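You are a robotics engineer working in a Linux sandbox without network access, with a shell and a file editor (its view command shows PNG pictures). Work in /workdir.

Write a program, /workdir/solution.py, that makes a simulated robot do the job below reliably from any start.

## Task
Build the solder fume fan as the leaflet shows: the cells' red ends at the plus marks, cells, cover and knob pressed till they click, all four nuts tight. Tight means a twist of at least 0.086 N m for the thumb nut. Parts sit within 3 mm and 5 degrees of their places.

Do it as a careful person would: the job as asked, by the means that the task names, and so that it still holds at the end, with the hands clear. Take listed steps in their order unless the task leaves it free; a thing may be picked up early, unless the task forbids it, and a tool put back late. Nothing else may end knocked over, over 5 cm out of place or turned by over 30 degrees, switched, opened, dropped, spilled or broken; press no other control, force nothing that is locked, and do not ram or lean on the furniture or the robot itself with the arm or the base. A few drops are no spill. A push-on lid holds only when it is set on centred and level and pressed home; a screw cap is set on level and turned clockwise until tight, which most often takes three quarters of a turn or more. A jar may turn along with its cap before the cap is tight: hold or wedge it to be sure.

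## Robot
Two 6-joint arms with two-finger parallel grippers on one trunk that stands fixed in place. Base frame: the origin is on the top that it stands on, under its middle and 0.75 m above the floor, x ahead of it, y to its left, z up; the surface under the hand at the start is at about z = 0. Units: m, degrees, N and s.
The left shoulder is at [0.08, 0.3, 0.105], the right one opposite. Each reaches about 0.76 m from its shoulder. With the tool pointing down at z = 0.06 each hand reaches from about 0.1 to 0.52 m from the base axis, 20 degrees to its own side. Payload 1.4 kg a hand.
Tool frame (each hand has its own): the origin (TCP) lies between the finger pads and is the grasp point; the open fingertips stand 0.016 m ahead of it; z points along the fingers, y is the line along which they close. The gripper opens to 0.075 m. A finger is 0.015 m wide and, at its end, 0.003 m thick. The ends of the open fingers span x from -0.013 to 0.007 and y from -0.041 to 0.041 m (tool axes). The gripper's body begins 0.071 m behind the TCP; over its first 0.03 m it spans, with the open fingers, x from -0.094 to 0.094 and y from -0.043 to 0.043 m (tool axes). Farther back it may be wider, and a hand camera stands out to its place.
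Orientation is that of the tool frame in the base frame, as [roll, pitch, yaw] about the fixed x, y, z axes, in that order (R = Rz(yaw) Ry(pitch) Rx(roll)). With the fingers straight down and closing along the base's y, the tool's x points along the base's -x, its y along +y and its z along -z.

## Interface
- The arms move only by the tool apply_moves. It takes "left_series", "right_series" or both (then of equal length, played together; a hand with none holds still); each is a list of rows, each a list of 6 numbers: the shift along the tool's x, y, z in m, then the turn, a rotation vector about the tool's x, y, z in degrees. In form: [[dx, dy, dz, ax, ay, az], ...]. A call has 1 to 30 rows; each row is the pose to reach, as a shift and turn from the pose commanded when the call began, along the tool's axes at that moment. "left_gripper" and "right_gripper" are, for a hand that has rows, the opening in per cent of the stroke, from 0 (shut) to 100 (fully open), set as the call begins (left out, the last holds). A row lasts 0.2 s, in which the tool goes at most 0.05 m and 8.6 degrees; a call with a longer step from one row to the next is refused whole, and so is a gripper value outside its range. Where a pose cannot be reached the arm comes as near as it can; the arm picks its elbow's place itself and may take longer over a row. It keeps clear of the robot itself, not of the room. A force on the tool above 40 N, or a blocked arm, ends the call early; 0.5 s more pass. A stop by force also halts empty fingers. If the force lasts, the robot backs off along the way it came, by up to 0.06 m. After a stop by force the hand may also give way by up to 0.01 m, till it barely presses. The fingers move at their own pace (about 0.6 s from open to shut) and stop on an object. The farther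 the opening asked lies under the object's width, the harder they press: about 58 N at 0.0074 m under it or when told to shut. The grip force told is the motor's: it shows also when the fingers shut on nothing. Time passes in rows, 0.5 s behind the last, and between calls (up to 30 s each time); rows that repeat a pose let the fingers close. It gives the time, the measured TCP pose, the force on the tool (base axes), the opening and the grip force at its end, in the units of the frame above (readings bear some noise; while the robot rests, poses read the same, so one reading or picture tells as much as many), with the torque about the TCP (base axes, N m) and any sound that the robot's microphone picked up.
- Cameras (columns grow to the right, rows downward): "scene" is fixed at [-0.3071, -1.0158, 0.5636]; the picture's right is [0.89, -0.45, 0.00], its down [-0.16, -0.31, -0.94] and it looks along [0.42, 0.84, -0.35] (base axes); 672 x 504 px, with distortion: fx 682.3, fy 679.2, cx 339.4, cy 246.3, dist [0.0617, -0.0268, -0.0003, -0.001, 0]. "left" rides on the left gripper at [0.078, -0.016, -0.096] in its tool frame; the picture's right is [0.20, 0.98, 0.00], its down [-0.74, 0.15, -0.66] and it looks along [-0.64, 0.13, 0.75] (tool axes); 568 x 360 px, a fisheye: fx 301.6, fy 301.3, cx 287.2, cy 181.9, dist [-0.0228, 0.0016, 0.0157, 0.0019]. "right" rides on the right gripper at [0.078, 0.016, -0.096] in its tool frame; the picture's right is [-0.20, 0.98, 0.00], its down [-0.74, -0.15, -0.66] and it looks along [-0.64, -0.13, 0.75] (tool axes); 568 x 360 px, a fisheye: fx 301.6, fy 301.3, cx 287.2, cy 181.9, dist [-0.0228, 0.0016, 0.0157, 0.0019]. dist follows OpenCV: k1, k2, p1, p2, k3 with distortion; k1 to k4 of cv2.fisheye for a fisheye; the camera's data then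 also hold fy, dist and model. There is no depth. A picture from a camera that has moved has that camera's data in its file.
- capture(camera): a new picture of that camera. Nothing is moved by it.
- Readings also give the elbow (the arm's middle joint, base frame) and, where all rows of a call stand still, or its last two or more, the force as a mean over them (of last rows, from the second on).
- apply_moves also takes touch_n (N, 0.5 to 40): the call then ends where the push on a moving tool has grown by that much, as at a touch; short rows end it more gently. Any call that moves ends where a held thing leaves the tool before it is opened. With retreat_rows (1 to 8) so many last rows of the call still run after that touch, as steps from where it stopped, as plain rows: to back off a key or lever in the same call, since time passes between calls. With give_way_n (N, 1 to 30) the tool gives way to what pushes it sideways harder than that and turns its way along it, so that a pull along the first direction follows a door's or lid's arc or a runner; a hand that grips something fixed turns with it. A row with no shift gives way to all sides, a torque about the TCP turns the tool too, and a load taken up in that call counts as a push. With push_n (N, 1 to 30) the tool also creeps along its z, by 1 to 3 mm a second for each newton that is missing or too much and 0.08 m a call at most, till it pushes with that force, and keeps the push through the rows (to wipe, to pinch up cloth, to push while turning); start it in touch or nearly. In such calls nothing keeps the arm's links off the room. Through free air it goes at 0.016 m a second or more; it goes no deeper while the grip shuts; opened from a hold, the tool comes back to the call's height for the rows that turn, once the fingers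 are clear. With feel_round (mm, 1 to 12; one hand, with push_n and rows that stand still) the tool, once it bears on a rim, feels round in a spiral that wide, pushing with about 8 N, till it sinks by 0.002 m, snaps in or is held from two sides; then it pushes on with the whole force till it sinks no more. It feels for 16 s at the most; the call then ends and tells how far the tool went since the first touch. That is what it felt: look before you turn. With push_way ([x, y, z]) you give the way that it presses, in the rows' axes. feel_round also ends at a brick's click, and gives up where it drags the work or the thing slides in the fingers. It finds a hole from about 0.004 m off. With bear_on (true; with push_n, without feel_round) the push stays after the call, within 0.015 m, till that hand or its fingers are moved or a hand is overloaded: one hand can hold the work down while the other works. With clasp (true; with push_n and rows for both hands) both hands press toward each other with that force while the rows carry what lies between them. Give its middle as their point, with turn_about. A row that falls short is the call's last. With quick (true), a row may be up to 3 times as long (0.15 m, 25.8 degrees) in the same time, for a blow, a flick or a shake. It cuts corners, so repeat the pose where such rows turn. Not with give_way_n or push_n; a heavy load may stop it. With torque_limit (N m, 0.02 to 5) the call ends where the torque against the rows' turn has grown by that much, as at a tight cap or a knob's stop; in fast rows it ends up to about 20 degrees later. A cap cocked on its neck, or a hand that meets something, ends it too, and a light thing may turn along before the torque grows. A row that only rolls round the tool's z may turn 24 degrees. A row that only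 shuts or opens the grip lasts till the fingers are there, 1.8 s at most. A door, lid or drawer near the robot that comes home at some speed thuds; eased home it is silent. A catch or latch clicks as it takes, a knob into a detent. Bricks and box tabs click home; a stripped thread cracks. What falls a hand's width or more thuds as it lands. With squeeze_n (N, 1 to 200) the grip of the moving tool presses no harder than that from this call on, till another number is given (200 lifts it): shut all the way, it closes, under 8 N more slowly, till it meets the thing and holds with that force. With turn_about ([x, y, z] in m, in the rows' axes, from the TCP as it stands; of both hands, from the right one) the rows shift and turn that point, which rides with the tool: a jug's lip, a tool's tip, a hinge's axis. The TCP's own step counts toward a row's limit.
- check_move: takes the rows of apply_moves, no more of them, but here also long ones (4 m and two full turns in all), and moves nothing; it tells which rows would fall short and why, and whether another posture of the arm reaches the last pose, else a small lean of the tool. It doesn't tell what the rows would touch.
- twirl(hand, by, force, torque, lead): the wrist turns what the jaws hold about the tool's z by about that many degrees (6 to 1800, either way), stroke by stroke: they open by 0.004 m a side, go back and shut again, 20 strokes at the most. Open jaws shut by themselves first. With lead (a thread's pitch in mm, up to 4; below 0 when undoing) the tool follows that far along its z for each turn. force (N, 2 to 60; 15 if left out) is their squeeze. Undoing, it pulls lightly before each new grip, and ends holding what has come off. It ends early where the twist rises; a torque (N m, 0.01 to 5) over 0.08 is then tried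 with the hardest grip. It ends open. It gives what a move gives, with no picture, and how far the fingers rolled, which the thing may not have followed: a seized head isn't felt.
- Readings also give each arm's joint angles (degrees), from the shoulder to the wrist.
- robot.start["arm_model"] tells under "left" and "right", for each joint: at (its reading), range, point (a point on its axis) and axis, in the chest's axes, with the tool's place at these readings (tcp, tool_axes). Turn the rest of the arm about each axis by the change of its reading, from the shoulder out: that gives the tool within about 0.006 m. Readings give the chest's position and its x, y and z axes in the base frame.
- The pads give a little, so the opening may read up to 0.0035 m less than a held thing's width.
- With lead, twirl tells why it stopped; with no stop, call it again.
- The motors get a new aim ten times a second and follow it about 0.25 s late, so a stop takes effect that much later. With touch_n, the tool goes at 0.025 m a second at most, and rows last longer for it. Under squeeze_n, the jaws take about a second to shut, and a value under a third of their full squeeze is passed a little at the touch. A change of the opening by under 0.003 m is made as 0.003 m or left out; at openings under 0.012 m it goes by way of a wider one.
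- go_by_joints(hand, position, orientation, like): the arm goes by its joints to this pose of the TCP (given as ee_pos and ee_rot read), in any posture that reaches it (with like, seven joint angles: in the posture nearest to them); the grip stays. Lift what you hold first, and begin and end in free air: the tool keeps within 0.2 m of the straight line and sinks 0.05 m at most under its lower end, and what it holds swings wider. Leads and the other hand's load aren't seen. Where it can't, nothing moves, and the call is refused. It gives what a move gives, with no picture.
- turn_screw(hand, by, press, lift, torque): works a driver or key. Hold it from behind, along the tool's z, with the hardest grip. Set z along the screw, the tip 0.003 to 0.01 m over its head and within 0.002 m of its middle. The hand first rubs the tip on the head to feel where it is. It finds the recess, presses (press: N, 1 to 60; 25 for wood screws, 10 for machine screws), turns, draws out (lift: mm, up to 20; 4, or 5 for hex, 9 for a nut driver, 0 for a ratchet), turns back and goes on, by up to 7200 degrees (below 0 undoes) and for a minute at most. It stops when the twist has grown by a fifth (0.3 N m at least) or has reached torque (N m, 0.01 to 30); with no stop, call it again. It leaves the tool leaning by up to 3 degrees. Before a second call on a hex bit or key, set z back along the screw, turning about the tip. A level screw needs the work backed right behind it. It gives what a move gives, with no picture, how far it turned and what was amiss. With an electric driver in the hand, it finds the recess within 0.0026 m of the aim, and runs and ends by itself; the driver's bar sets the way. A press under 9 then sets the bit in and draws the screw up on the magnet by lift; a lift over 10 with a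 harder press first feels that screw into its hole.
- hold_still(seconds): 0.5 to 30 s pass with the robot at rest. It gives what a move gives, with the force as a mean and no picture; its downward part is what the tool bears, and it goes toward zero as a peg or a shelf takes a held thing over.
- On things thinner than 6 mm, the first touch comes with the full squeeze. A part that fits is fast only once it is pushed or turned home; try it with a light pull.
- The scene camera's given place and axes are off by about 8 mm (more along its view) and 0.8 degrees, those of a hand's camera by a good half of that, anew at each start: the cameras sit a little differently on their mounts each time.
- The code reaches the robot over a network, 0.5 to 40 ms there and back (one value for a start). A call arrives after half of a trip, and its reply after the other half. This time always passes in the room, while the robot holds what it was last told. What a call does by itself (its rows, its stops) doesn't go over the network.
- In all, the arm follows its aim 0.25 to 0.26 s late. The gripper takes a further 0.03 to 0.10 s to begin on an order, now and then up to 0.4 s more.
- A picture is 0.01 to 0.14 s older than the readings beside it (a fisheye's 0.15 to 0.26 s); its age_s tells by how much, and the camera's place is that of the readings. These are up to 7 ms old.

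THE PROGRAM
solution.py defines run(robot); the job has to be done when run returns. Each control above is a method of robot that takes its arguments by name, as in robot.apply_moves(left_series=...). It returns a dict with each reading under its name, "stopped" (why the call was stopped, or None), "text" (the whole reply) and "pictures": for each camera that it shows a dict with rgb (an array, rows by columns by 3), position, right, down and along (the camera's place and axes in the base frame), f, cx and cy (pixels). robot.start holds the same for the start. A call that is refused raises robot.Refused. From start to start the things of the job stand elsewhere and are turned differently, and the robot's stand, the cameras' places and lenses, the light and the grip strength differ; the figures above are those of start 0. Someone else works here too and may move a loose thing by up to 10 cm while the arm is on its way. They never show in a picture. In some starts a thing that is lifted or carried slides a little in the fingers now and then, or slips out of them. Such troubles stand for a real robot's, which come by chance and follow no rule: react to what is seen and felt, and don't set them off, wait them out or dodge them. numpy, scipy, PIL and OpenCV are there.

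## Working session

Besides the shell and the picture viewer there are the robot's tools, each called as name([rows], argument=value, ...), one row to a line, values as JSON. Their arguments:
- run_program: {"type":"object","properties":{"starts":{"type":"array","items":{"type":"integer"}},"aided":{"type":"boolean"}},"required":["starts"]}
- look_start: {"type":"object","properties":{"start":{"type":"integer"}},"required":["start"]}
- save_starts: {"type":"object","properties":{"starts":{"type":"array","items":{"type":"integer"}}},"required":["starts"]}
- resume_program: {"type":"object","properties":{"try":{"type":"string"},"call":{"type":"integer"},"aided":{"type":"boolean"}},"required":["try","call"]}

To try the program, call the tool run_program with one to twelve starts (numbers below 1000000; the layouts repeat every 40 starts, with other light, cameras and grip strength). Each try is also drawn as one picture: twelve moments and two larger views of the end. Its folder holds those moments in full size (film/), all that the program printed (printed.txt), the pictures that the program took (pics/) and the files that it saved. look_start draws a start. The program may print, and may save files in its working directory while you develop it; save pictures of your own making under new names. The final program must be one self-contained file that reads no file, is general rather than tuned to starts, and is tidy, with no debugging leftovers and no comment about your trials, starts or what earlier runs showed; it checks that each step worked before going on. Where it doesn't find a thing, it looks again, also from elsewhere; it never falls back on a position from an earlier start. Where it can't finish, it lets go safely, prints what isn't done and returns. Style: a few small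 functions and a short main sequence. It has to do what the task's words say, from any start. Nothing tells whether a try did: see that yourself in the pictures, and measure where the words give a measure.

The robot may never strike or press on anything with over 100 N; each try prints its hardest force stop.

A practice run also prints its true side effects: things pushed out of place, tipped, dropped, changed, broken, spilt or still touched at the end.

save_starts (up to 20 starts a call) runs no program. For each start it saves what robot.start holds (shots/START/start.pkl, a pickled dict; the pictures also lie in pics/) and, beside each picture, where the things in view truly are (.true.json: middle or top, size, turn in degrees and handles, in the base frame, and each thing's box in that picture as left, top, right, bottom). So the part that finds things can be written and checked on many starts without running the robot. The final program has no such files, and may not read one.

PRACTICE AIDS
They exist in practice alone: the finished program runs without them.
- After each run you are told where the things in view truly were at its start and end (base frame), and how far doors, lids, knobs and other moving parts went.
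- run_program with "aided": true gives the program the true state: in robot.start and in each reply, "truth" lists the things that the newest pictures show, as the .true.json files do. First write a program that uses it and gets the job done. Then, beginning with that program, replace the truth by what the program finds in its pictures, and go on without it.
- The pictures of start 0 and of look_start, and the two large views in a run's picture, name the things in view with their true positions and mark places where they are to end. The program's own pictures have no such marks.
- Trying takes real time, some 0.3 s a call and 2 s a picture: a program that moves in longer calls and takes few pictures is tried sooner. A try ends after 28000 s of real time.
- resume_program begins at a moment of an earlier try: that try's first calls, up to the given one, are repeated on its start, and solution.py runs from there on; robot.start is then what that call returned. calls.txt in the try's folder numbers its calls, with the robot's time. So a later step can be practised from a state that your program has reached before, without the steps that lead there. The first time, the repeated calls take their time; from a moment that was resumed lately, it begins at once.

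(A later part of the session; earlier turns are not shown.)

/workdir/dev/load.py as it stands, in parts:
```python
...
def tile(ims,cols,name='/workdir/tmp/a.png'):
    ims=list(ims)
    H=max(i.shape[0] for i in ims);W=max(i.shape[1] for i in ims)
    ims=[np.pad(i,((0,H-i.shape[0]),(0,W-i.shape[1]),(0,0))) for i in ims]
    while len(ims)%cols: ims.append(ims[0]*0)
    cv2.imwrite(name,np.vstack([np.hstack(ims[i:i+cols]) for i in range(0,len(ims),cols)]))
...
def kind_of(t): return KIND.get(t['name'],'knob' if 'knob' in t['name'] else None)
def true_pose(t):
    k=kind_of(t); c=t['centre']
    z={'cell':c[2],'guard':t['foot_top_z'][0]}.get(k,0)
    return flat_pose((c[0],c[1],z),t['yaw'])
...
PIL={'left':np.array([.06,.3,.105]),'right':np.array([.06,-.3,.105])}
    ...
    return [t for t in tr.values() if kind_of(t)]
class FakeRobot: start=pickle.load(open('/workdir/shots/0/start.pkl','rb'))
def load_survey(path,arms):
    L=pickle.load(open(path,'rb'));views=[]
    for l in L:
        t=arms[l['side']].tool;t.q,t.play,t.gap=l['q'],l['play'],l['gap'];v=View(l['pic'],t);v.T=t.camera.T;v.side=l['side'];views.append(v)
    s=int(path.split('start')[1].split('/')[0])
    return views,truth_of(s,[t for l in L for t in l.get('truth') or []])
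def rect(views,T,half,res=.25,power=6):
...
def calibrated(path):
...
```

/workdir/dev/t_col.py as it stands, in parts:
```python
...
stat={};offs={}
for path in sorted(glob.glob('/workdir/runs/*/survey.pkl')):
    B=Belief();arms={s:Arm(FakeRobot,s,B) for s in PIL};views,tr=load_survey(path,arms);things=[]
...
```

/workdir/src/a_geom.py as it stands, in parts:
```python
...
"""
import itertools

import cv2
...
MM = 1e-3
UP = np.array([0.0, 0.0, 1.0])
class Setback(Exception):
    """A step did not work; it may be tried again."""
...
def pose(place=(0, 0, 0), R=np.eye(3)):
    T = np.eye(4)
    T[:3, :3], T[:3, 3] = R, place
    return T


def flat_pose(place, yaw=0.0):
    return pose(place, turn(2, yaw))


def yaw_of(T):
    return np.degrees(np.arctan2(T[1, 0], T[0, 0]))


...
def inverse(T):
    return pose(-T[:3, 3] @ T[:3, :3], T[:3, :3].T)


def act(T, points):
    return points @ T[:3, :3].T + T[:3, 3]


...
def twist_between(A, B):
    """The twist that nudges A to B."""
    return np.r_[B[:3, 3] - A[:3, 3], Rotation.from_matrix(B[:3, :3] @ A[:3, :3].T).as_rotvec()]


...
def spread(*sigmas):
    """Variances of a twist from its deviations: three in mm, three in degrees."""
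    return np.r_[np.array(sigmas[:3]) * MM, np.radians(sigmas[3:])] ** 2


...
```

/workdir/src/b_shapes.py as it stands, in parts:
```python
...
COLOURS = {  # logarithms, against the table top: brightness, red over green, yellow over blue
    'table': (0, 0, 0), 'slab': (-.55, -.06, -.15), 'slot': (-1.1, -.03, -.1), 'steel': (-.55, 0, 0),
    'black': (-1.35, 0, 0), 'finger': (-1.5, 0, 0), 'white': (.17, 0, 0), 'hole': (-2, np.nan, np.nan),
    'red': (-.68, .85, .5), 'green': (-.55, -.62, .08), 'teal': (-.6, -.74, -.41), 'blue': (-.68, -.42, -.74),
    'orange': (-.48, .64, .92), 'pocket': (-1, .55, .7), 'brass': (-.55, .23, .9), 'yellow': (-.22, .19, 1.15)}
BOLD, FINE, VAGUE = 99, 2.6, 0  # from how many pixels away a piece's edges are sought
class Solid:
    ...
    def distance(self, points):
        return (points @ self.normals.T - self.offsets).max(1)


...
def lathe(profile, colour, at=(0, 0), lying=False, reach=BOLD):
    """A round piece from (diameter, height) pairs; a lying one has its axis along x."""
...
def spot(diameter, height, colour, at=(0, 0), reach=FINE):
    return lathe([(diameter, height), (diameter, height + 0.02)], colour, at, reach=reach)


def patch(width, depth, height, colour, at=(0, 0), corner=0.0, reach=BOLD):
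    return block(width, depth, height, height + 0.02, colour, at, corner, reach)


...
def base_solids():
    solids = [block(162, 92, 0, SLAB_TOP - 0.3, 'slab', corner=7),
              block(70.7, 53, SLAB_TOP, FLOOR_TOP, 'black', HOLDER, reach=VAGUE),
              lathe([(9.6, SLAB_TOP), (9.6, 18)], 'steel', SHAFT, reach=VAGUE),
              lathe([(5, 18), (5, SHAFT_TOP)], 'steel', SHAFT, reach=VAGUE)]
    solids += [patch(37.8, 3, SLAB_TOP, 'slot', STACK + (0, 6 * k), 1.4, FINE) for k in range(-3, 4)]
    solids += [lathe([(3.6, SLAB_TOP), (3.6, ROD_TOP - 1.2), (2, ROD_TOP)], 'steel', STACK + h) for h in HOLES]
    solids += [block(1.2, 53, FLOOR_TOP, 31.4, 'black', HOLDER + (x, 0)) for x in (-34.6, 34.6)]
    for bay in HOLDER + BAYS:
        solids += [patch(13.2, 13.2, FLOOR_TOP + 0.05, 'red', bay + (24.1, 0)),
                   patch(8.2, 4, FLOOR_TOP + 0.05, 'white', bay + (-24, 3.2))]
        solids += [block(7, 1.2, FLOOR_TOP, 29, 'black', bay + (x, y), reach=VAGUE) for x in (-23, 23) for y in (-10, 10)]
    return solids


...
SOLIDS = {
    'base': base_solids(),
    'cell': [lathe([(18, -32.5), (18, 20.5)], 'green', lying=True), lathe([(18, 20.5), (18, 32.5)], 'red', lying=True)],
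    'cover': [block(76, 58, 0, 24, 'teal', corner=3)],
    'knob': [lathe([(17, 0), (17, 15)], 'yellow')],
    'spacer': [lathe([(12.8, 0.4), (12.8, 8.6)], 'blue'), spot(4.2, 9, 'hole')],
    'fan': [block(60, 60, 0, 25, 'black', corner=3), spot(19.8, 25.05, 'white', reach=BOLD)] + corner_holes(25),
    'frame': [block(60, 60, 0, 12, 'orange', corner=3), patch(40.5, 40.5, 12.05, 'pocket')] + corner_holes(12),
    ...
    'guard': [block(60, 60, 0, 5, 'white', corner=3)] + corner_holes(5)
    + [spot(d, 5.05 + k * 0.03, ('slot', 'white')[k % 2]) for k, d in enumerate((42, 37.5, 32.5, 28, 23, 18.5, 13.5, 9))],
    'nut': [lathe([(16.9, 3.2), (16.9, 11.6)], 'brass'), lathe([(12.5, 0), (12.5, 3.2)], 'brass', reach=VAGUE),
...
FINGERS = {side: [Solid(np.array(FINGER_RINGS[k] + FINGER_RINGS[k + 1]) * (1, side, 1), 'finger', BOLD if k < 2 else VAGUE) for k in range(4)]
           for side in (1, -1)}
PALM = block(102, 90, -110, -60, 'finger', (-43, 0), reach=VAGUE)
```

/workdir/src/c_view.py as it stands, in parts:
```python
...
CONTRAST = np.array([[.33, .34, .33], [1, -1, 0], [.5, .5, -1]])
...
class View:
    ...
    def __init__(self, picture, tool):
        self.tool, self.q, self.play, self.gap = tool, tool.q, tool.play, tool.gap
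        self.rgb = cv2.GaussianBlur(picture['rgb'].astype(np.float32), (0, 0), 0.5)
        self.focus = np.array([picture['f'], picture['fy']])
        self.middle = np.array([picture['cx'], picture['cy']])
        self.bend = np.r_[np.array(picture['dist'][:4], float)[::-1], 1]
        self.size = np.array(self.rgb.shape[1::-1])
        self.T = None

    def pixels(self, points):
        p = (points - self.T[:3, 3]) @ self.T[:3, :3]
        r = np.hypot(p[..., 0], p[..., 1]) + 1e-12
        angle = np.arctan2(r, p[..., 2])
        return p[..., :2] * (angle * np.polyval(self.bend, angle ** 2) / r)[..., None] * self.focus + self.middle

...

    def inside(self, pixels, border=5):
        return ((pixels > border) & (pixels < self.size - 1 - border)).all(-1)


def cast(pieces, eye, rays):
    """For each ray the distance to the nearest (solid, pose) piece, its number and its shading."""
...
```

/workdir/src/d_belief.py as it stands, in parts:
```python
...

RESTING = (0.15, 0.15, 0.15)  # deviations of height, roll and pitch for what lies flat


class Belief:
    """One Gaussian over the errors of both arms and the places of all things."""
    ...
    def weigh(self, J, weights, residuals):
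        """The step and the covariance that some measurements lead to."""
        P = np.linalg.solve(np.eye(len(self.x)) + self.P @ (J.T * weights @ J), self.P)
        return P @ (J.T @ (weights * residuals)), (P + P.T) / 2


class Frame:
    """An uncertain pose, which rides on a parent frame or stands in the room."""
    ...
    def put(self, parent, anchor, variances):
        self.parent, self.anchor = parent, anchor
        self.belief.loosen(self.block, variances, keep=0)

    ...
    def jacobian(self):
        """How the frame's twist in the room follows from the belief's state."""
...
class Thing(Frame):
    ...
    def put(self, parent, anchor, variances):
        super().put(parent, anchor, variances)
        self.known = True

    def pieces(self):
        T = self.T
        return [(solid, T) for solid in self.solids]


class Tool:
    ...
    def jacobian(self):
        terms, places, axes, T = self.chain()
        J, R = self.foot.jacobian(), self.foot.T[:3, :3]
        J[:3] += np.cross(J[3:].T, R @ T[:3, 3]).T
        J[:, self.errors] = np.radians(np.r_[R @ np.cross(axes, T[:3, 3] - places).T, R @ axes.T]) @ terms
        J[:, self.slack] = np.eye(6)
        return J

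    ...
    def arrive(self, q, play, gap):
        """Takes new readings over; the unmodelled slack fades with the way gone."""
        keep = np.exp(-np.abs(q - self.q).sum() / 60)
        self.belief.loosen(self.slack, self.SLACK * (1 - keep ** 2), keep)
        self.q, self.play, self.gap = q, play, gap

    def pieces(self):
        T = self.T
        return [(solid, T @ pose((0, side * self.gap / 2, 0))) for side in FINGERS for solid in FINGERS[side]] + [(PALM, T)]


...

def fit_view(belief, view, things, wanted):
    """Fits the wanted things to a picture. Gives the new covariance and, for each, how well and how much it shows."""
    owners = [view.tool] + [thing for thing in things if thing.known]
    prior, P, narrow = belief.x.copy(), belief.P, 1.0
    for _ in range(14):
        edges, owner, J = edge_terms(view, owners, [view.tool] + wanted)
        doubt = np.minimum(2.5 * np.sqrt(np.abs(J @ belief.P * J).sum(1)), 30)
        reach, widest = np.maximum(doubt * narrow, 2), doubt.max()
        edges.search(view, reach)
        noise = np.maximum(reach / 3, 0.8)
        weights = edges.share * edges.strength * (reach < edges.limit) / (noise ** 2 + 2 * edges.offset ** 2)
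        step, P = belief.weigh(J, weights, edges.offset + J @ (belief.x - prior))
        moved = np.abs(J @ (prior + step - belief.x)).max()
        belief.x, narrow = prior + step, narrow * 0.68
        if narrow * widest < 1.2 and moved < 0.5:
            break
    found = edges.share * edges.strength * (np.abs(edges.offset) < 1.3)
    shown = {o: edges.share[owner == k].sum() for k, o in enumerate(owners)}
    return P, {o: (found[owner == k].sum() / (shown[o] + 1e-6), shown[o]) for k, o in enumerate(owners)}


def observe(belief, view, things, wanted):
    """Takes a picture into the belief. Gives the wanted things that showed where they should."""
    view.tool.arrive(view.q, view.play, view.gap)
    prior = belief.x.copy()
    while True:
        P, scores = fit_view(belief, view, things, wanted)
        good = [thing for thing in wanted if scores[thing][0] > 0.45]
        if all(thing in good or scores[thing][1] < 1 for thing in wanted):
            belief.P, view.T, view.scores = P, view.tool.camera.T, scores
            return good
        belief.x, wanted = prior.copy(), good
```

View /workdir/tmp/a.png

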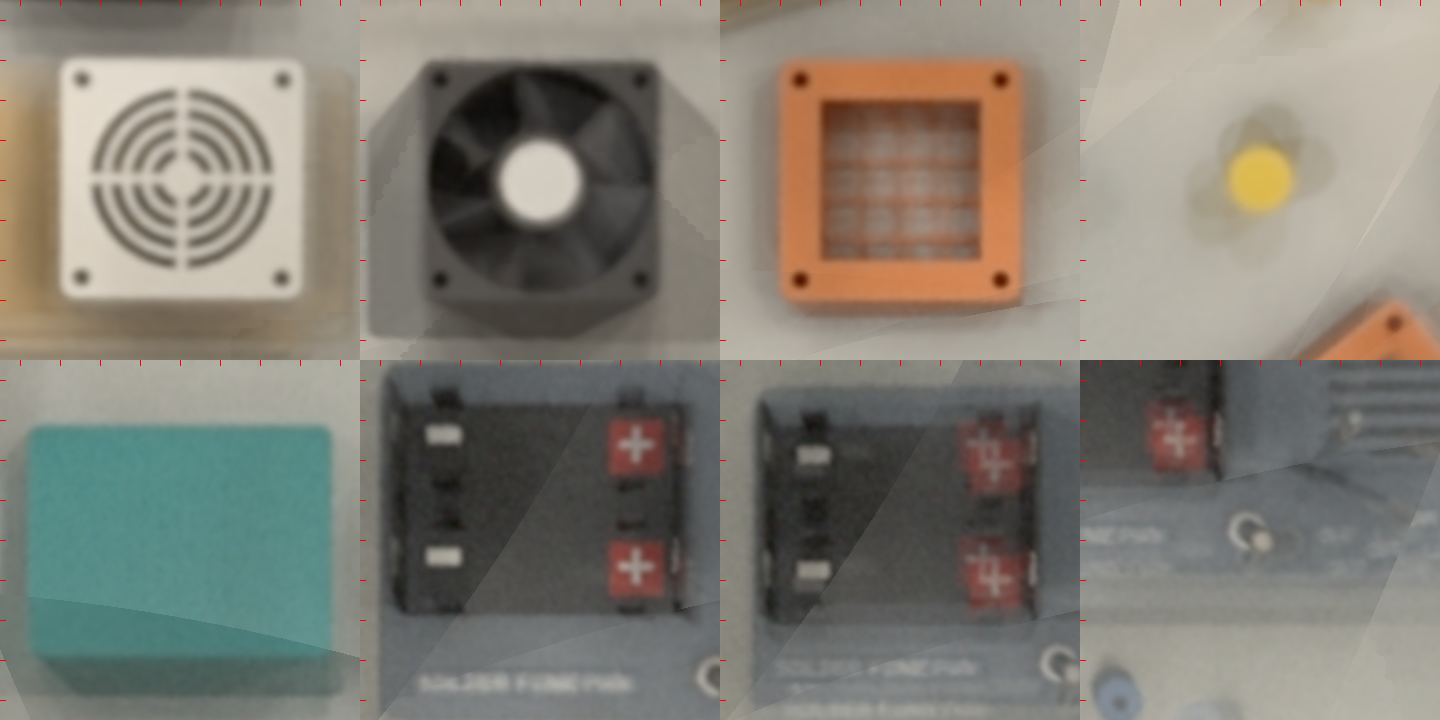

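```bash
cd /workdir; python3 - <<'E'
s=open('src/b_shapes.py').read()
s=s.replace("(42, 37.5, 32.5, 28, 23, 18.5, 13.5, 9)","(45, 40.4, 35.6, 31, 26.2, 21.6, 16.8, 12.2)").replace("spot(19.8, 25.05","spot(19.3, 25.05").replace("lathe([(17, 0), (17, 15)], 'yellow')","lathe([(16.5, 0), (16.5, 15)], 'yellow')")
s=s.replace("patch(13.2, 13.2,","patch(12.9, 12.9,").replace("patch(8.2, 4,","patch(8, 3.7,")
open('src/b_shapes.py','w').write(s)
s=open('src/c_view.py').read()
s=s.replace('''        self.T = None
''','''        self.T = tool.camera.T
        coarse = np.stack(np.meshgrid(np.arange(2, self.size[0], 4), np.arange(2, self.size[1], 4)), -1)
        rays = self.rays(coarse.reshape(-1, 2))
        clear = np.isinf(cast(tool.pieces(), self.T[:3, 3], rays)[0])
        near = self.rgb[2::4, 2::4].reshape(-1, 3)[clear & (rays[:, 2] < -0.6)]
        low, high = np.percentile(near.sum(1), (50, 85))
        white = np.median(near[(near.sum(1) >= low) & (near.sum(1) <= high)], axis=0)
        self.shades = (np.log((self.rgb + 4) / (white + 4)) @ CONTRAST.T).astype(np.float32)
        self.clear = cv2.resize(cv2.erode(clear.reshape(coarse.shape[:2]).astype(np.float32), np.ones((3, 3))), tuple(self.size))
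''')
s=s.replace('''    def inside(self''','''    def shades_at(self, points):
        """Colours at a grid of points in the room, and how well each is seen."""
        pixels = self.pixels(points).astype(np.float32)
        nearness = np.minimum((0.25 / np.linalg.norm(points - self.T[:3, 3], axis=-1)) ** 4, 1.5)
        return (cv2.remap(self.shades, pixels, None, cv2.INTER_LINEAR),
                cv2.remap(self.clear, pixels, None, cv2.INTER_LINEAR) * nearness.astype(np.float32))

    def inside(self''')
open('src/c_view.py','w').write(s)
E
cat > src/f_find.py <<'E'
# ---------------------------------------------------------------- finding things

FIELD = np.array([(-0.12, -0.44), (0.58, 0.44)])
SYMMETRY = {'base': 360, 'cell': 360, 'cover': 180, 'fan': 90, 'frame': 90, 'filter': 90, 'guard': 90,
            'knob': 0, 'spacer': 0, 'nut': 0}
SOUGHT = {  # height of the origin, and of the plane in which a kind is sought, and the colours that tell it
    'base': (0, 17, ('slab', 'black', 'red')), 'cover': (0, 14, ('teal',)), 'fan': (0, 24, ('black', 'white')),
    'frame': (0, 11, ('orange',)), 'guard': (13, 18, ('white', 'slot')), 'cell': (11.5, 14, ('green', 'red')),
    'filter': (0, 6, ('black',)), 'knob': (0, 11, ('yellow',)), 'nut': (0, 9, ('brass',)), 'spacer': (0, 6, ('blue',))}
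DIMMEST = {'white': 0.25, 'table': 0.7, 'black': 2, 'slab': 0.45}


def field_grid(cell, height):
    x, y = np.meshgrid(*(np.arange(low, high, cell) for low, high in FIELD.T), indexing='ij')
    return np.stack([x, y, np.full_like(x, height)], -1)


def likeness(shades, colour):
    bright, hue = COLOURS[colour][0], np.array(COLOURS[colour][1:], np.float32)
    depth = np.linalg.norm(hue)
    along = hue / depth if depth else np.array([1, 0], np.float32)
    off = shades[..., 1:] - hue
    misfit = (np.maximum(np.maximum(shades[..., 0] - bright - 0.25, bright - DIMMEST.get(colour, 0.6) - shades[..., 0]), 0) / 0.2) ** 2
    misfit += (off @ along / (0.06 + 0.3 * depth)) ** 2 + (off @ (along[::-1] * (1, -1)) / (0.09 + 0.07 * depth)) ** 2
    return np.exp(-0.5 * misfit)


def chart(views, grid, colours):
    """How much each place of the grid looks like each colour, and how well it was seen."""
    sums, seen = dict.fromkeys(colours, 0), 1e-6
    for view in views:
        shades, weight = view.shades_at(grid)
        seen = seen + weight
        for colour in colours:
            sums[colour] = sums[colour] + weight * likeness(shades, colour)
    return {colour: (total / (seen + 0.03)).astype(np.float32) for colour, total in sums.items()}, seen


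def stencils(kind, cell):
    """Weights over a part seen from above, for each of its telling colours."""
    solids, colours = SOLIDS[kind], SOUGHT[kind][2]
    n = int((max(np.linalg.norm(solid.points[:, :2], axis=1).max() for solid in solids) + 10 * MM) / cell)
    along = (np.arange(3 * (2 * n + 1)) - 3 * n - 1) * cell / 3
    rays = np.stack([*np.meshgrid(along, along, indexing='ij'), np.full((len(along),) * 2, -5.0)], -1)
    rays /= np.linalg.norm(rays, axis=-1, keepdims=True)
    which = cast([(solid, np.eye(4)) for solid in solids], 5 * UP, rays.reshape(-1, 3))[1].reshape(rays.shape[:2])
    shown = np.array([solid.colour for solid in solids] + ['table'])[which]
    away = cv2.distanceTransform((which < 0).astype(np.uint8), cv2.DIST_L2, 3) * cell / 3
    masks = [shown == colour for colour in colours] + [(away > 3 * MM) & (away < 10 * MM)]
    masks = [cv2.resize(mask.astype(np.float32), (2 * n + 1,) * 2, interpolation=cv2.INTER_AREA) for mask in masks]
    shares = np.array([mask.sum() for mask in masks[:-1]]) ** 0.25
    weights = [mask / mask.sum() * share / shares.sum() for mask, share in zip(masks, shares)]
    weights[0] -= 0.8 * shares[0] / shares.sum() * masks[-1] / masks[-1].sum()
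    return dict(zip(colours, weights))


def candidates(kind, views, count):
    """The places that look most like this kind of part, as (score, pose)."""
    low, plane, colours = SOUGHT[kind]
    cell = (3 if kind == 'base' else 2) * MM
    grid = field_grid(cell, plane * MM)
    looks, weights = chart(views, grid, colours)[0], stencils(kind, cell)
    best, best_yaw = np.full(grid.shape[:2], -1.0), np.zeros(grid.shape[:2])
    for yaw in np.arange(0, max(SYMMETRY[kind], 1), 6 if kind == 'base' else 10):
        n = len(weights[colours[0]])
        spin = cv2.getRotationMatrix2D((n // 2, n // 2), yaw, 1)
        score = sum(cv2.filter2D(looks[c], -1, cv2.warpAffine(weights[c], spin, (n, n))) for c in colours)
        best_yaw[score > best], best = yaw, np.maximum(score, best)
    found = []
    for _ in range(count):
        i = np.unravel_index(best.argmax(), best.shape)
        found.append((best[i], flat_pose((*grid[i][:2], low * MM), best_yaw[i])))
        best[np.linalg.norm(grid - grid[i], axis=-1) < max(0.3 * n * cell, 12 * MM)] = -1
    return found


E
cat > dev/t_find.py <<'E'
from load import *
for path in sorted(glob.glob('/workdir/runs/*/survey.pkl')):
    B=Belief();arms={s:Arm(FakeRobot,s,B) for s in PIL};views,tr=load_survey(path,arms)
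    def rep(kind,cs):
        ts=[true_pose(t) for t in tr if kind_of(t)==kind];o=[]
        for sc,T in cs:
            d=[np.linalg.norm((T-t)[:2,3])*1e3 for t in ts] or [999];i=np.argmin(d);sy=SYMMETRY[kind]
            o.append('%.2f'%sc+('(%.0f%s)'%(d[i],',%.0f°'%((yaw_of(T)-yaw_of(ts[i])+sy/2)%sy-sy/2) if sy else '') if d[i]<25 else 'x'))
        return kind+' '+' '.join(o)
    t0=time.time();print(path[14:-11],'raw',rep('base',candidates('base',views,2)),'%.1fs'%(time.time()-t0))
    B,arms,views,things=calibrated(path);t0=time.time()
    print('  ',' | '.join(rep(k,candidates(k,views,{'cell':3,'nut':6,'spacer':5}.get(k,2))) for k in SOUGHT),'%.1fs'%(time.time()-t0))
E
cd dev; time python3 t_find.py
```

```text
007_start0 raw base 0.38(13,2°) 0.31x 0.5s
   base 0.51(1,2°) 0.31x | cover 0.74(4,-1°) 0.30x | fan 0.55(1,5°) 0.39x | frame 0.64(1,-4°) 0.19x | guard 0.29(0,2°) 0.29x | cell 0.61(1,2°) 0.56(2,2°) 0.34x | filter 0.71(1,-4°) 0.48x | knob 0.68x 0.50x | nut 0.59(1) 0.59(1) 0.53(1) 0.45(1) 0.33x 0.32x | spacer 0.76(0) 0.75(1) 0.72(0) 0.70(1) 0.34x 2.9s
010_start1 raw base 0.42(1,0°) 0.34x 0.5s
   base 0.50(2,0°) 0.34x | cover 0.73(2,5°) 0.33x | fan 0.56(1,-3°) 0.44x | frame 0.71(1,3°) 0.19x | guard 0.29x 0.28x | cell 0.66(0,-3°) 0.60(1,0°) 0.32x | filter 0.68(2,5°) 0.46x | knob 0.69(2) 0.58x | nut 0.73(2) 0.64(2) 0.48(0) 0.43(1) 0.38x 0.27x | spacer 0.73(1) 0.71(1) 0.71(1) 0.69(1) 0.35x 3.2s
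010_start10 raw base 0.37x 0.31x 0.5s
   base 0.59(1,0°) 0.28x | cover 0.76(4,-2°) 0.35x | fan 0.41(2,5°) 0.36x | frame 0.70(1,-5°) 0.18x | guard 0.28x 0.27(1,3°) | cell 0.56(2,3°) 0.55(2,3°) 0.31x | filter 0.65(1,2°) 0.41x | knob 0.76x 0.61x | nut 0.80(0) 0.76(0) 0.51x 0.38(1) 0.31x 0.30(0) | spacer 0.78(1) 0.77(0) 0.76(1) 0.72(1) 0.36x 3.0s
010_start2 raw base 0.31(2,4°) 0.27x 0.5s
   base 0.46(2,-2°) 0.27x | cover 0.77(2,3°) 0.35x | fan 0.48(1,1°) 0.38x | frame 0.75(1,0°) 0.20x | guard 0.31x 0.28x | cell 0.61(0,3°) 0.52(2,0°) 0.30x | filter 0.67(1,1°) 0.42x | knob 0.66x 0.42x | nut 0.53(1) 0.51(1) 0.29(1) 0.27x 0.27x 0.26x | spacer 0.74(1) 0.72(1) 0.72(1) 0.68(1) 0.28x 3.0s
010_start5 raw base 0.34(6,-2°) 0.29x 0.5s
   base 0.46(1,-2°) 0.30x | cover 0.69(5,-5°) 0.30x | fan 0.53(2,-1°) 0.40x | frame 0.69(1,-2°) 0.17x | guard 0.27x 0.26x | cell 0.62(1,3°) 0.55(3,2°) 0.31x | filter 0.55(1,1°) 0.49x | knob 0.69x 0.60x | nut 0.69(1) 0.64(1) 0.59(1) 0.48(2) 0.34x 0.27x | spacer 0.75(0) 0.69(1) 0.62(1) 0.60(2) 0.30x 2.9s
010_start6 raw base 0.42(3,0°) 0.25x 0.5s
   base 0.52(0,0°) 0.27x | cover 0.65(7,1°) 0.35x | fan 0.49(0,-3°) 0.43x | frame 0.66(0,-1°) 0.17x | guard 0.28x 0.26x | cell 0.56(1,0°) 0.49(4,0°) 0.30x | filter 0.63(1,3°) 0.45x | knob 0.73x 0.52x | nut 0.75(1) 0.68(1) 0.55x 0.44(0) 0.33(1) 0.30x | spacer 0.73(0) 0.72(2) 0.71(2) 0.49(1) 0.27x 3.2s
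010_start7 raw base 0.29x 0.26x 0.5s
   base 0.49(1,-0°) 0.27x | cover 0.66(6,6°) 0.33x | fan 0.48(1,0°) 0.37x | frame 0.72(1,2°) 0.18x | guard 0.27x 0.27(1,0°) | cell 0.56(1,0°) 0.51(4,0°) 0.30x | filter 0.61(1,-2°) 0.43x | knob 0.70x 0.60x | nut 0.78(1) 0.69(1) 0.64(2) 0.60(1) 0.32x 0.29x | spacer 0.77(1) 0.77(1) 0.70(1) 0.61(2) 0.30x 3.0s
010_start8 raw base 0.44(21,-2°) 0.32x 0.5s
   base 0.56(1,-2°) 0.33x | cover 0.75(5,-1°) 0.33x | fan 0.53(1,-1°) 0.37x | frame 0.74(0,-4°) 0.19x | guard 0.34(1,-1°) 0.27x | cell 0.58(1,-1°) 0.57(2,-1°) 0.32x | filter 0.73(1,-4°) 0.52x | knob 0.74(1) 0.58x | nut 0.77(1) 0.69(1) 0.57(2) 0.51(1) 0.42x 0.30x | spacer 0.78(1) 0.75(1) 0.71(1) 0.66(0) 0.48x 2.8s
010_start9 raw base 0.37(7,1°) 0.31x 0.4s
   base 0.52(1,1°) 0.30x | cover 0.72(7,2°) 0.31x | fan 0.46(1,3°) 0.42x | frame 0.68(2,4°) 0.18x | guard 0.29(1,0°) 0.28x | cell 0.55(1,0°) 0.49(2,0°) 0.31x | filter 0.63(1,-4°) 0.45x | knob 0.66x 0.55x | nut 0.77(0) 0.67(1) 0.58(1) 0.57(1) 0.35x 0.29x | spacer 0.77(1) 0.70(0) 0.69(1) 0.66(0) 0.29x 3.1s
real	1m38.989s
user	1m41.142s
sys	0m0.921s
```

```bash
cd /workdir/dev; cat > t.py <<'E'
from load import *
ims=[];allc={}
for path in sorted(glob.glob('/workdir/runs/*/survey.pkl')):
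    B,arms,views,things=calibrated(path)
    s=int(path.split('start')[1].split('/')[0]);allc[path]=[v.T for v in views]
    if s in (2,10,6,0):
        ims+=[rect(views,t.T@pose((0,0,12*MM)),20,power=4) for t in things if t.kind=='nut']+[rect(views,pose((*candidates('knob',views,1)[0][1][:2,3],.015)),20,power=4)]
pickle.dump(allc,open('/workdir/tmp/cams.pkl','wb'))
tile(ims,10)
E
python3 t.py
```

```text
(no output)
```

View /workdir/tmp/a.png

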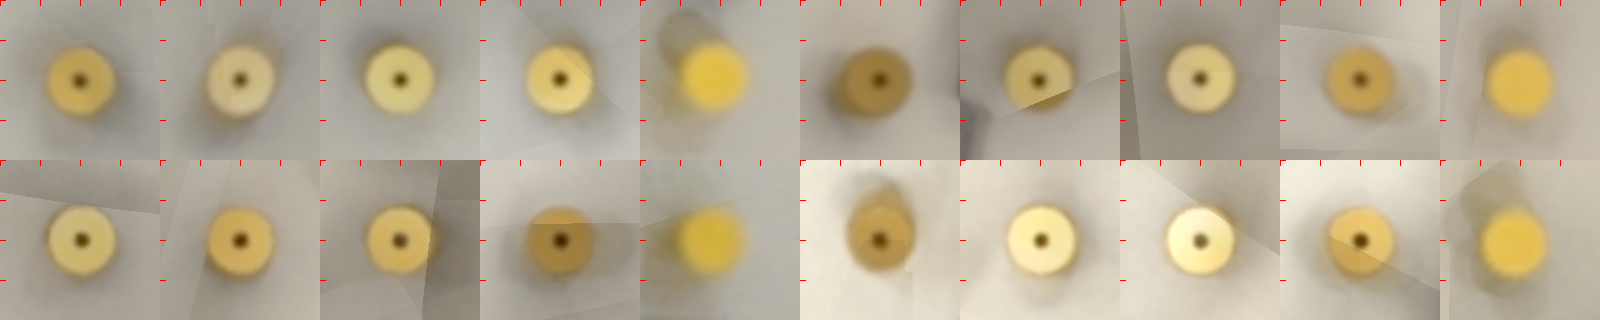

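```bash
cd /workdir; python3 - <<'E'
s=open('src/a_geom.py').read()
s=s.replace("import itertools\n","import copy\nimport functools\nimport itertools\n")
open('src/a_geom.py','w').write(s)

s=open('src/b_shapes.py').read()
s=s.replace('''enumerate((45, 40.4, 35.6, 31, 26.2, 21.6, 16.8, 12.2))],''','''enumerate((45, 40.4, 35.6, 31, 26.2, 21.6, 16.8, 12.2))]
    + [patch(46, 2.4, 5.35, 'white', reach=VAGUE), patch(2.4, 46, 5.35, 'white', reach=VAGUE)],''')
s+='''def hand_pieces(T, gap):
    return [(solid, T @ pose((0, side * gap / 2, 0))) for side in FINGERS for solid in FINGERS[side]] + [(PALM, T)]


'''
open('src/b_shapes.py','w').write(s)

s=open('src/c_view.py').read()
a=s.index("        coarse = np.stack");b=s.index("    def pixels(")
s=s[:a]+'''
    @functools.cached_property
    def colours(self):
        """Each pixel's colour against the table's, and whether the hand leaves it free."""
        coarse = np.stack(np.meshgrid(np.arange(2, self.size[0], 4), np.arange(2, self.size[1], 4)), -1)
        rays = self.rays(coarse.reshape(-1, 2))
        free = np.isinf(cast(hand_pieces(self.T @ inverse(self.tool.camera.local), self.gap), self.T[:3, 3], rays)[0])
        near = self.rgb[2::4, 2::4].reshape(-1, 3)[free & (rays[:, 2] < -0.5)]
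        low, high = np.percentile(near.sum(1), (50, 85))
        white = np.median(near[(near.sum(1) >= low) & (near.sum(1) <= high)], axis=0)
        free = cv2.resize(cv2.erode(free.reshape(coarse.shape[:2]).astype(np.float32), np.ones((3, 3))), tuple(self.size))
        return np.dstack([np.log((self.rgb + 4) / (white + 4)) @ CONTRAST.T, free]).astype(np.float32)

'''+s[b:]
a=s.index("        pixels = self.pixels(points).astype");b=s.index("    def inside(")
s=s[:a]+'''        seen = cv2.remap(self.colours, self.pixels(points).astype(np.float32), None, cv2.INTER_LINEAR)
        return seen[..., :3], seen[..., 3] * np.minimum((0.25 / np.linalg.norm(points - self.T[:3, 3], axis=-1)) ** 4, 1.5)

'''+s[b:]
s=s.replace("self.tool, self.q, self.play, self.gap = tool, tool.q, tool.play, tool.gap","self.tool, self.readings, self.gap = tool, (tool.q, tool.play, tool.gap), tool.gap")
open('src/c_view.py','w').write(s)

s=open('src/d_belief.py').read()
s=s.replace('''        T = self.T
        return [(solid, T @ pose((0, side * self.gap / 2, 0))) for side in FINGERS for solid in FINGERS[side]] + [(PALM, T)]''','''        return hand_pieces(self.T, self.gap)''')
s=s.replace("def fit_view(belief, view, things, wanted):","def fit_view(belief, view, things, wanted, widest):")
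s=s.replace(".sum(1)), 30)\n        reach, widest = np.maximum(doubt * narrow, 2), doubt.max()\n",".sum(1)), widest)\n        reach = np.maximum(doubt * narrow, 2)\n").replace("narrow * widest < 1.2","narrow * doubt.max() < 1.2")
a=s.index("def observe(")
s=s[:a]+'''def observe(belief, view, things, wanted, widest=30, least=0.5):
    """Takes a picture into the belief. Gives the wanted things that showed where they should."""
    tool = view.tool
    now = tool.q, tool.play, tool.gap
    tool.arrive(*view.readings)
    prior = belief.x.copy()
    while True:
        P, scores = fit_view(belief, view, things, wanted, widest)
        good = [thing for thing in wanted if scores[thing][0] > least]
        if all(thing in good or scores[thing][1] < 1 for thing in wanted):
            break
        belief.x, wanted = prior.copy(), good
    belief.P, view.T, view.scores = P, tool.camera.T, scores
    tool.arrive(*now)
    return good


'''
open('src/d_belief.py','w').write(s)

s=open('src/f_find.py').read()
a=s.index("SOUGHT = {");b=s.index("def field_grid")
s=s[:a]+'''SOUGHT = {  # grid size, height of the plane searched over the part's origin, colours that tell it, weight of its dark marks
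    'base': (3, 17, ('slab', 'black', 'red'), 0), 'cover': (2, 14, ('teal',), 0), 'fan': (2, 24, ('black', 'white'), 0),
    'frame': (2, 11, ('orange',), 0), 'guard': (1, 5, ('white',), 0.8), 'cell': (2, 3, ('green', 'red'), 0),
    'filter': (2, 6, ('black',), 0), 'nut': (1, 12, ('brass',), 0.5), 'knob': (2, 11, ('yellow',), 0),
    'spacer': (2, 6, ('blue',), 0)}
DIMMEST = {'white': 0.45, 'table': 0.7, 'black': 2, 'slab': 0.45}


'''+s[b:]
s=s.replace('''def likeness(shades, colour):
''','''def darkness(brightness):
    return cv2.GaussianBlur(brightness, (0, 0), 2.5) - brightness


def likeness(shades, colour):
    if colour == 'mark':
        return np.clip(darkness(shades[..., 0]) / 0.15, -1, 1)
''')
s=s.replace("def stencils(kind, cell):","@functools.cache\ndef stencils(kind):").replace("    solids, colours = SOLIDS[kind], SOUGHT[kind][2]\n","    solids, (cell, _, colours, marks) = SOLIDS[kind], SOUGHT[kind]\n    cell *= MM\n")
a=s.index("    masks = [shown ==");b=s.index("def candidates(")
s=s[:a]+'''    *masks, rim, marked = (cv2.resize(mask.astype(np.float32), (2 * n + 1,) * 2, interpolation=cv2.INTER_AREA) for mask in (
        *(shown == colour for colour in colours), (away > 3 * MM) & (away < 10 * MM), np.isin(shown, ('slot', 'hole'))))
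    shares = np.array([mask.sum() for mask in masks]) ** 0.25
    shares *= (1 - marks) / shares.sum()
    weights = {colour: mask / mask.sum() * share for colour, mask, share in zip(colours, masks, shares)}
    weights[colours[0]] -= 0.8 * shares[0] * rim / rim.sum()
    if marks:
        weights['mark'] = -marks * darkness(marked) / np.abs(darkness(marked)).sum()
    return weights


'''+s[b:]
s=s.replace("def candidates(kind, views, count):","def candidates(kind, views, count, low):")
a=s.index("    low, plane, colours = SOUGHT");b=s.index("    best, best_yaw")
s=s[:a]+'''    cell, weights = SOUGHT[kind][0] * MM, stencils(kind)
    grid = field_grid(cell, (low + SOUGHT[kind][1]) * MM)
    looks, n = chart(views, grid, weights)[0], len(weights[SOUGHT[kind][2][0]])
'''+s[b:]
s=s.replace("        n = len(weights[colours[0]])\n","").replace("(n, n))) for c in colours)","(n, n))) for c in weights)")
open('src/f_find.py','w').write(s)
E
cat > src/g_bench.py <<'E'
# ---------------------------------------------------------------- the bench

KIT = {'cover': 1, 'fan': 1, 'frame': 1, 'guard': 1, 'cell': 2, 'filter': 1, 'nut': 4, 'knob': 1, 'spacer': 4}
LEVELS = {'guard': (13, 0), 'cell': (14, 9)}  # heights of a part's origin on the tray and on the table
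LOOKOUTS = [  # x, y toward the arm's side, z, heading toward the other side, lean
    (.30, .30, .14, 0, 0), (.34, .16, .14, 20, 5), (.28, .04, .135, 10, 10), (.17, .15, .15, -15, 0),
    (.18, .20, .16, 75, 0), (.14, .12, .14, 120, 0), (.30, .10, .135, 130, 0), (.29, .32, .15, 105, 0)]


class Bench:
    """The arms, the parts and what is known of them."""

    def __init__(self, robot):
        self.belief = Belief()
        self.arms = [Arm(robot, side, self.belief) for side in ('left', 'right')]
        self.base, self.sighting = Thing(self.belief, 'base'), Frame(self.belief)
        self.things = [self.base] + [Thing(self.belief, kind) for kind, count in KIT.items() for _ in range(count)]
        self.first_doubts, self.views = np.diag(self.belief.P).copy(), []

    def observe(self, view, wanted, **options):
        return observe(self.belief, view, self.things, wanted, **options)

    def known(self):
        return [thing for thing in self.things if thing.known]

    def fit_mount(self, views):
        """Finds how the camera sits on the hand from the fingers, which stay sharp in the mean picture."""
        mean = copy.copy(views[0])
        mean.rgb = np.mean([view.rgb for view in views], axis=0)
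        for widest in (40, 25, 12):
            fit_view(self.belief, mean, [], [], widest)
        for view in views:
            self.observe(view, [], widest=4)

    def fit_base(self, views):
        """Finds the base in the pictures of an arm whose errors are not yet known."""
        belief, base, was_known = self.belief, self.base, self.base.known
        sightings = sorted([(*candidates('base', [view], 1, 0)[0], view) for view in views], key=lambda s: -s[0])
        for _, T, view in sightings:
            before = belief.x.copy(), belief.P.copy()
            if not was_known:
                base.put(None, T, lying(50, 30))
            now = view.tool.q, view.tool.play, view.tool.gap
            view.tool.arrive(*view.readings)
            self.sighting.put(view.tool.camera, inverse(view.T) @ T, np.zeros(6))
            J, miss = base.jacobian() - self.sighting.jacobian(), twist_between(base.T, self.sighting.T)
            step, belief.P = belief.weigh(J, 1 / spread(5, 5, 1e3, 1e3, 1e3, 4), miss)
            belief.x += step
            found = self.observe(view, [base], least=0.7)
            view.tool.arrive(*now)
            if found and view.scores[base][1] > 150:
                return [self.observe(other, [base], least=0.65) for _, _, other in sightings]
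            belief.x, belief.P, base.known = *before, was_known
        raise Setback('the base was not found')

    def adopt(self, thing, T, views):
        """Checks a place where a thing may lie against the pictures that show it best."""
        before = self.belief.x.copy(), self.belief.P.copy()
        thing.put(None, T, lying(2.5, 5, 1.5 if thing.kind in LEVELS else 0.15))
        weights = np.array([view.shades_at(T[None, None, :3, 3])[1].item() for view in views])
        best = [views[k] for k in np.argsort(-weights)[:3] if weights[k] > max(0.25 * weights.max(), 0.05)]
        if 2 * sum(bool(self.observe(view, [thing], least=0.55)) for view in best) > len(best):
            return True
        self.belief.x, self.belief.P, thing.known = *before, False
        return False

    def overlaps(self, kind, T):
        return any(solid.distance(act(inverse(place), T[None, :3, 3] + 2 * MM * UP)).min() < 3 * MM
                   for thing in self.known() for solid, place in thing.pieces())

    def seek(self, kind, views):
        """Looks in these pictures for the parts of a kind whose places are not known."""
        missing = [thing for thing in self.things if thing.kind == kind and not thing.known]
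        found = [c for level in LEVELS.get(kind, (0,)) for c in candidates(kind, views, KIT.get(kind, 1) + 3, level)]
        for score, T in sorted(found, key=lambda c: -c[0]):
            if missing and score > 0.25 and not self.overlaps(kind, T) and self.adopt(missing[0], T, views):
                missing.pop(0)
        return not missing

    def take_stock(self, views):
        """Calibrates both arms and finds the parts, from pictures of the whole table."""
        for arm in self.arms:
            own = [view for view in views if view.tool is arm.tool]
            self.fit_mount(own)
            self.fit_base(own)
        for _ in range(2):
            for kind in KIT:
                if any(thing.kind == kind and not thing.known for thing in self.things):
                    self.seek(kind, views)
            for view in views:
                self.observe(view, self.known())
            self.belief.P = np.diag(self.first_doubts)
            for thing in self.known():
                thing.put(None, flat_pose(thing.T[:3, 3] * (1, 1, thing.kind in LEVELS), yaw_of(thing.T)),
                          lying(10, 5, 1.5 if thing.kind in LEVELS else 0.15))
            for view in views:
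                self.observe(view, self.known(), widest=4)


E
python3 - <<'E'
s=open('/workdir/src/d_belief.py').read()
s=s.replace('''RESTING = (0.15, 0.15, 0.15)  # deviations of height, roll and pitch for what lies flat

''','''def lying(shift, yaw, height=0.15):
    """Variances for a thing that lies flat."""
    return spread(shift, shift, height, 0.15, 0.15, yaw)

''')
open('/workdir/src/d_belief.py','w').write(s)
E
cat > dev/t_stock.py <<'E'
from load import *
paths=[p for p in sorted(glob.glob('/workdir/runs/*/survey.pkl')) if not sys.argv[1:] or any(a in p for a in sys.argv[1:])]
def one(path):
    b=Bench(FakeRobot);arms={a.side:a for a in b.arms};views,tr=load_survey(path,arms);t0=time.time()
    try: b.take_stock(views)
    except Setback as e: return f'{path} {e}'
    pr=[];un=[]
    for t in b.things:
        ts=[true_pose(x) for x in tr if kind_of(x)==t.kind]
        if not t.known: un.append('MISSING '+t.kind);continue
        d=[np.linalg.norm((t.T-x)[:2,3]) for x in ts]
        if d and min(d)<.03: pr.append((t,ts[np.argmin(d)]))
        elif t.kind!='knob': un.append(f'?{t.kind}{t.T[:2,3]}')
    P=np.array([t.T[:2,3] for t,_ in pr]);Q=np.array([x[:2,3] for _,x in pr]);p=(P-P.mean(0))@[1,1j];q=(Q-Q.mean(0))@[1,1j];r=np.vdot(p,q);r/=abs(r);e=abs(p*r-q)*1e3
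    sy=lambda t:SYMMETRY[t.kind] or 1e-9
    ye=[abs((yaw_of(t.T)+np.degrees(np.angle(r))-yaw_of(x)+sy(t)/2)%sy(t)-sy(t)/2) for t,x in pr];ze=[abs(t.T[2,3]-x[2,3])*1e3 for t,x in pr]
    pickle.dump((b,views),open(path.replace('survey','stock'),'wb'))
    return '%s %.0fs shift %s rot %.1f err med %.1f max %.1f(%s) yaw %.1f(%s) z %.1f(%s) fing %.2f %s'%(path[14:-11],time.time()-t0,(P-Q).mean(0)*1e3,np.degrees(np.angle(r)),np.median(e),e.max(),pr[e.argmax()][0].kind,max(ye),pr[np.argmax(ye)][0].kind,max(ze),pr[np.argmax(ze)][0].kind,min(np.median([v.scores[v.tool][0] for v in views if v.side==s]) for s in arms),un)
import multiprocessing as mp
cv2.setNumThreads(1)
with mp.Pool(2) as p:
    for r in p.imap(one,paths): print(r)
E
cd dev; sed -i 's/^class FakeRobot: /class FakeRobot:\n    /' load.py; time python3 t_stock.py
```

```text
007_start0 23s shift [ 2.45 -4.97] rot 0.2 err med 0.7 max 1.3(nut) yaw 0.5(cover) z 0.2(base) fing 0.93 []
010_start1 26s shift [ 1.52 -0.6 ] rot -0.5 err med 0.7 max 1.3(spacer) yaw 0.5(frame) z 0.2(base) fing 0.93 []
010_start10 24s shift [-14.49   2.  ] rot -0.2 err med 0.6 max 1.6(cell) yaw 0.5(frame) z 0.2(base) fing 0.88 []
010_start2 24s shift [-10.77  -5.93] rot 0.3 err med 0.7 max 1.5(cell) yaw 0.4(base) z 0.3(cell) fing 0.93 []
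010_start5 22s shift [0.32 4.04] rot -0.3 err med 0.7 max 1.4(spacer) yaw 0.5(base) z 0.5(cell) fing 0.92 []
010_start6 22s shift [-4.32 -1.48] rot -0.3 err med 0.9 max 1.4(spacer) yaw 0.6(fan) z 0.2(base) fing 0.94 ['?nut[ 0.28 -0.19]', 'MISSING knob']
010_start7 22s shift [19.31  0.55] rot -0.3 err med 3.3 max 33.5(cell) yaw 179.4(cell) z 0.2(base) fing 0.89 []
/workdir/runs/010_start8/survey.pkl the base was not found
010_start9 24s shift [-7.78  1.54] rot -0.3 err med 0.5 max 1.2(filter) yaw 0.3(cover) z 0.2(base) fing 0.94 []
real	1m40.748s
user	3m6.929s
sys	0m3.524s
```

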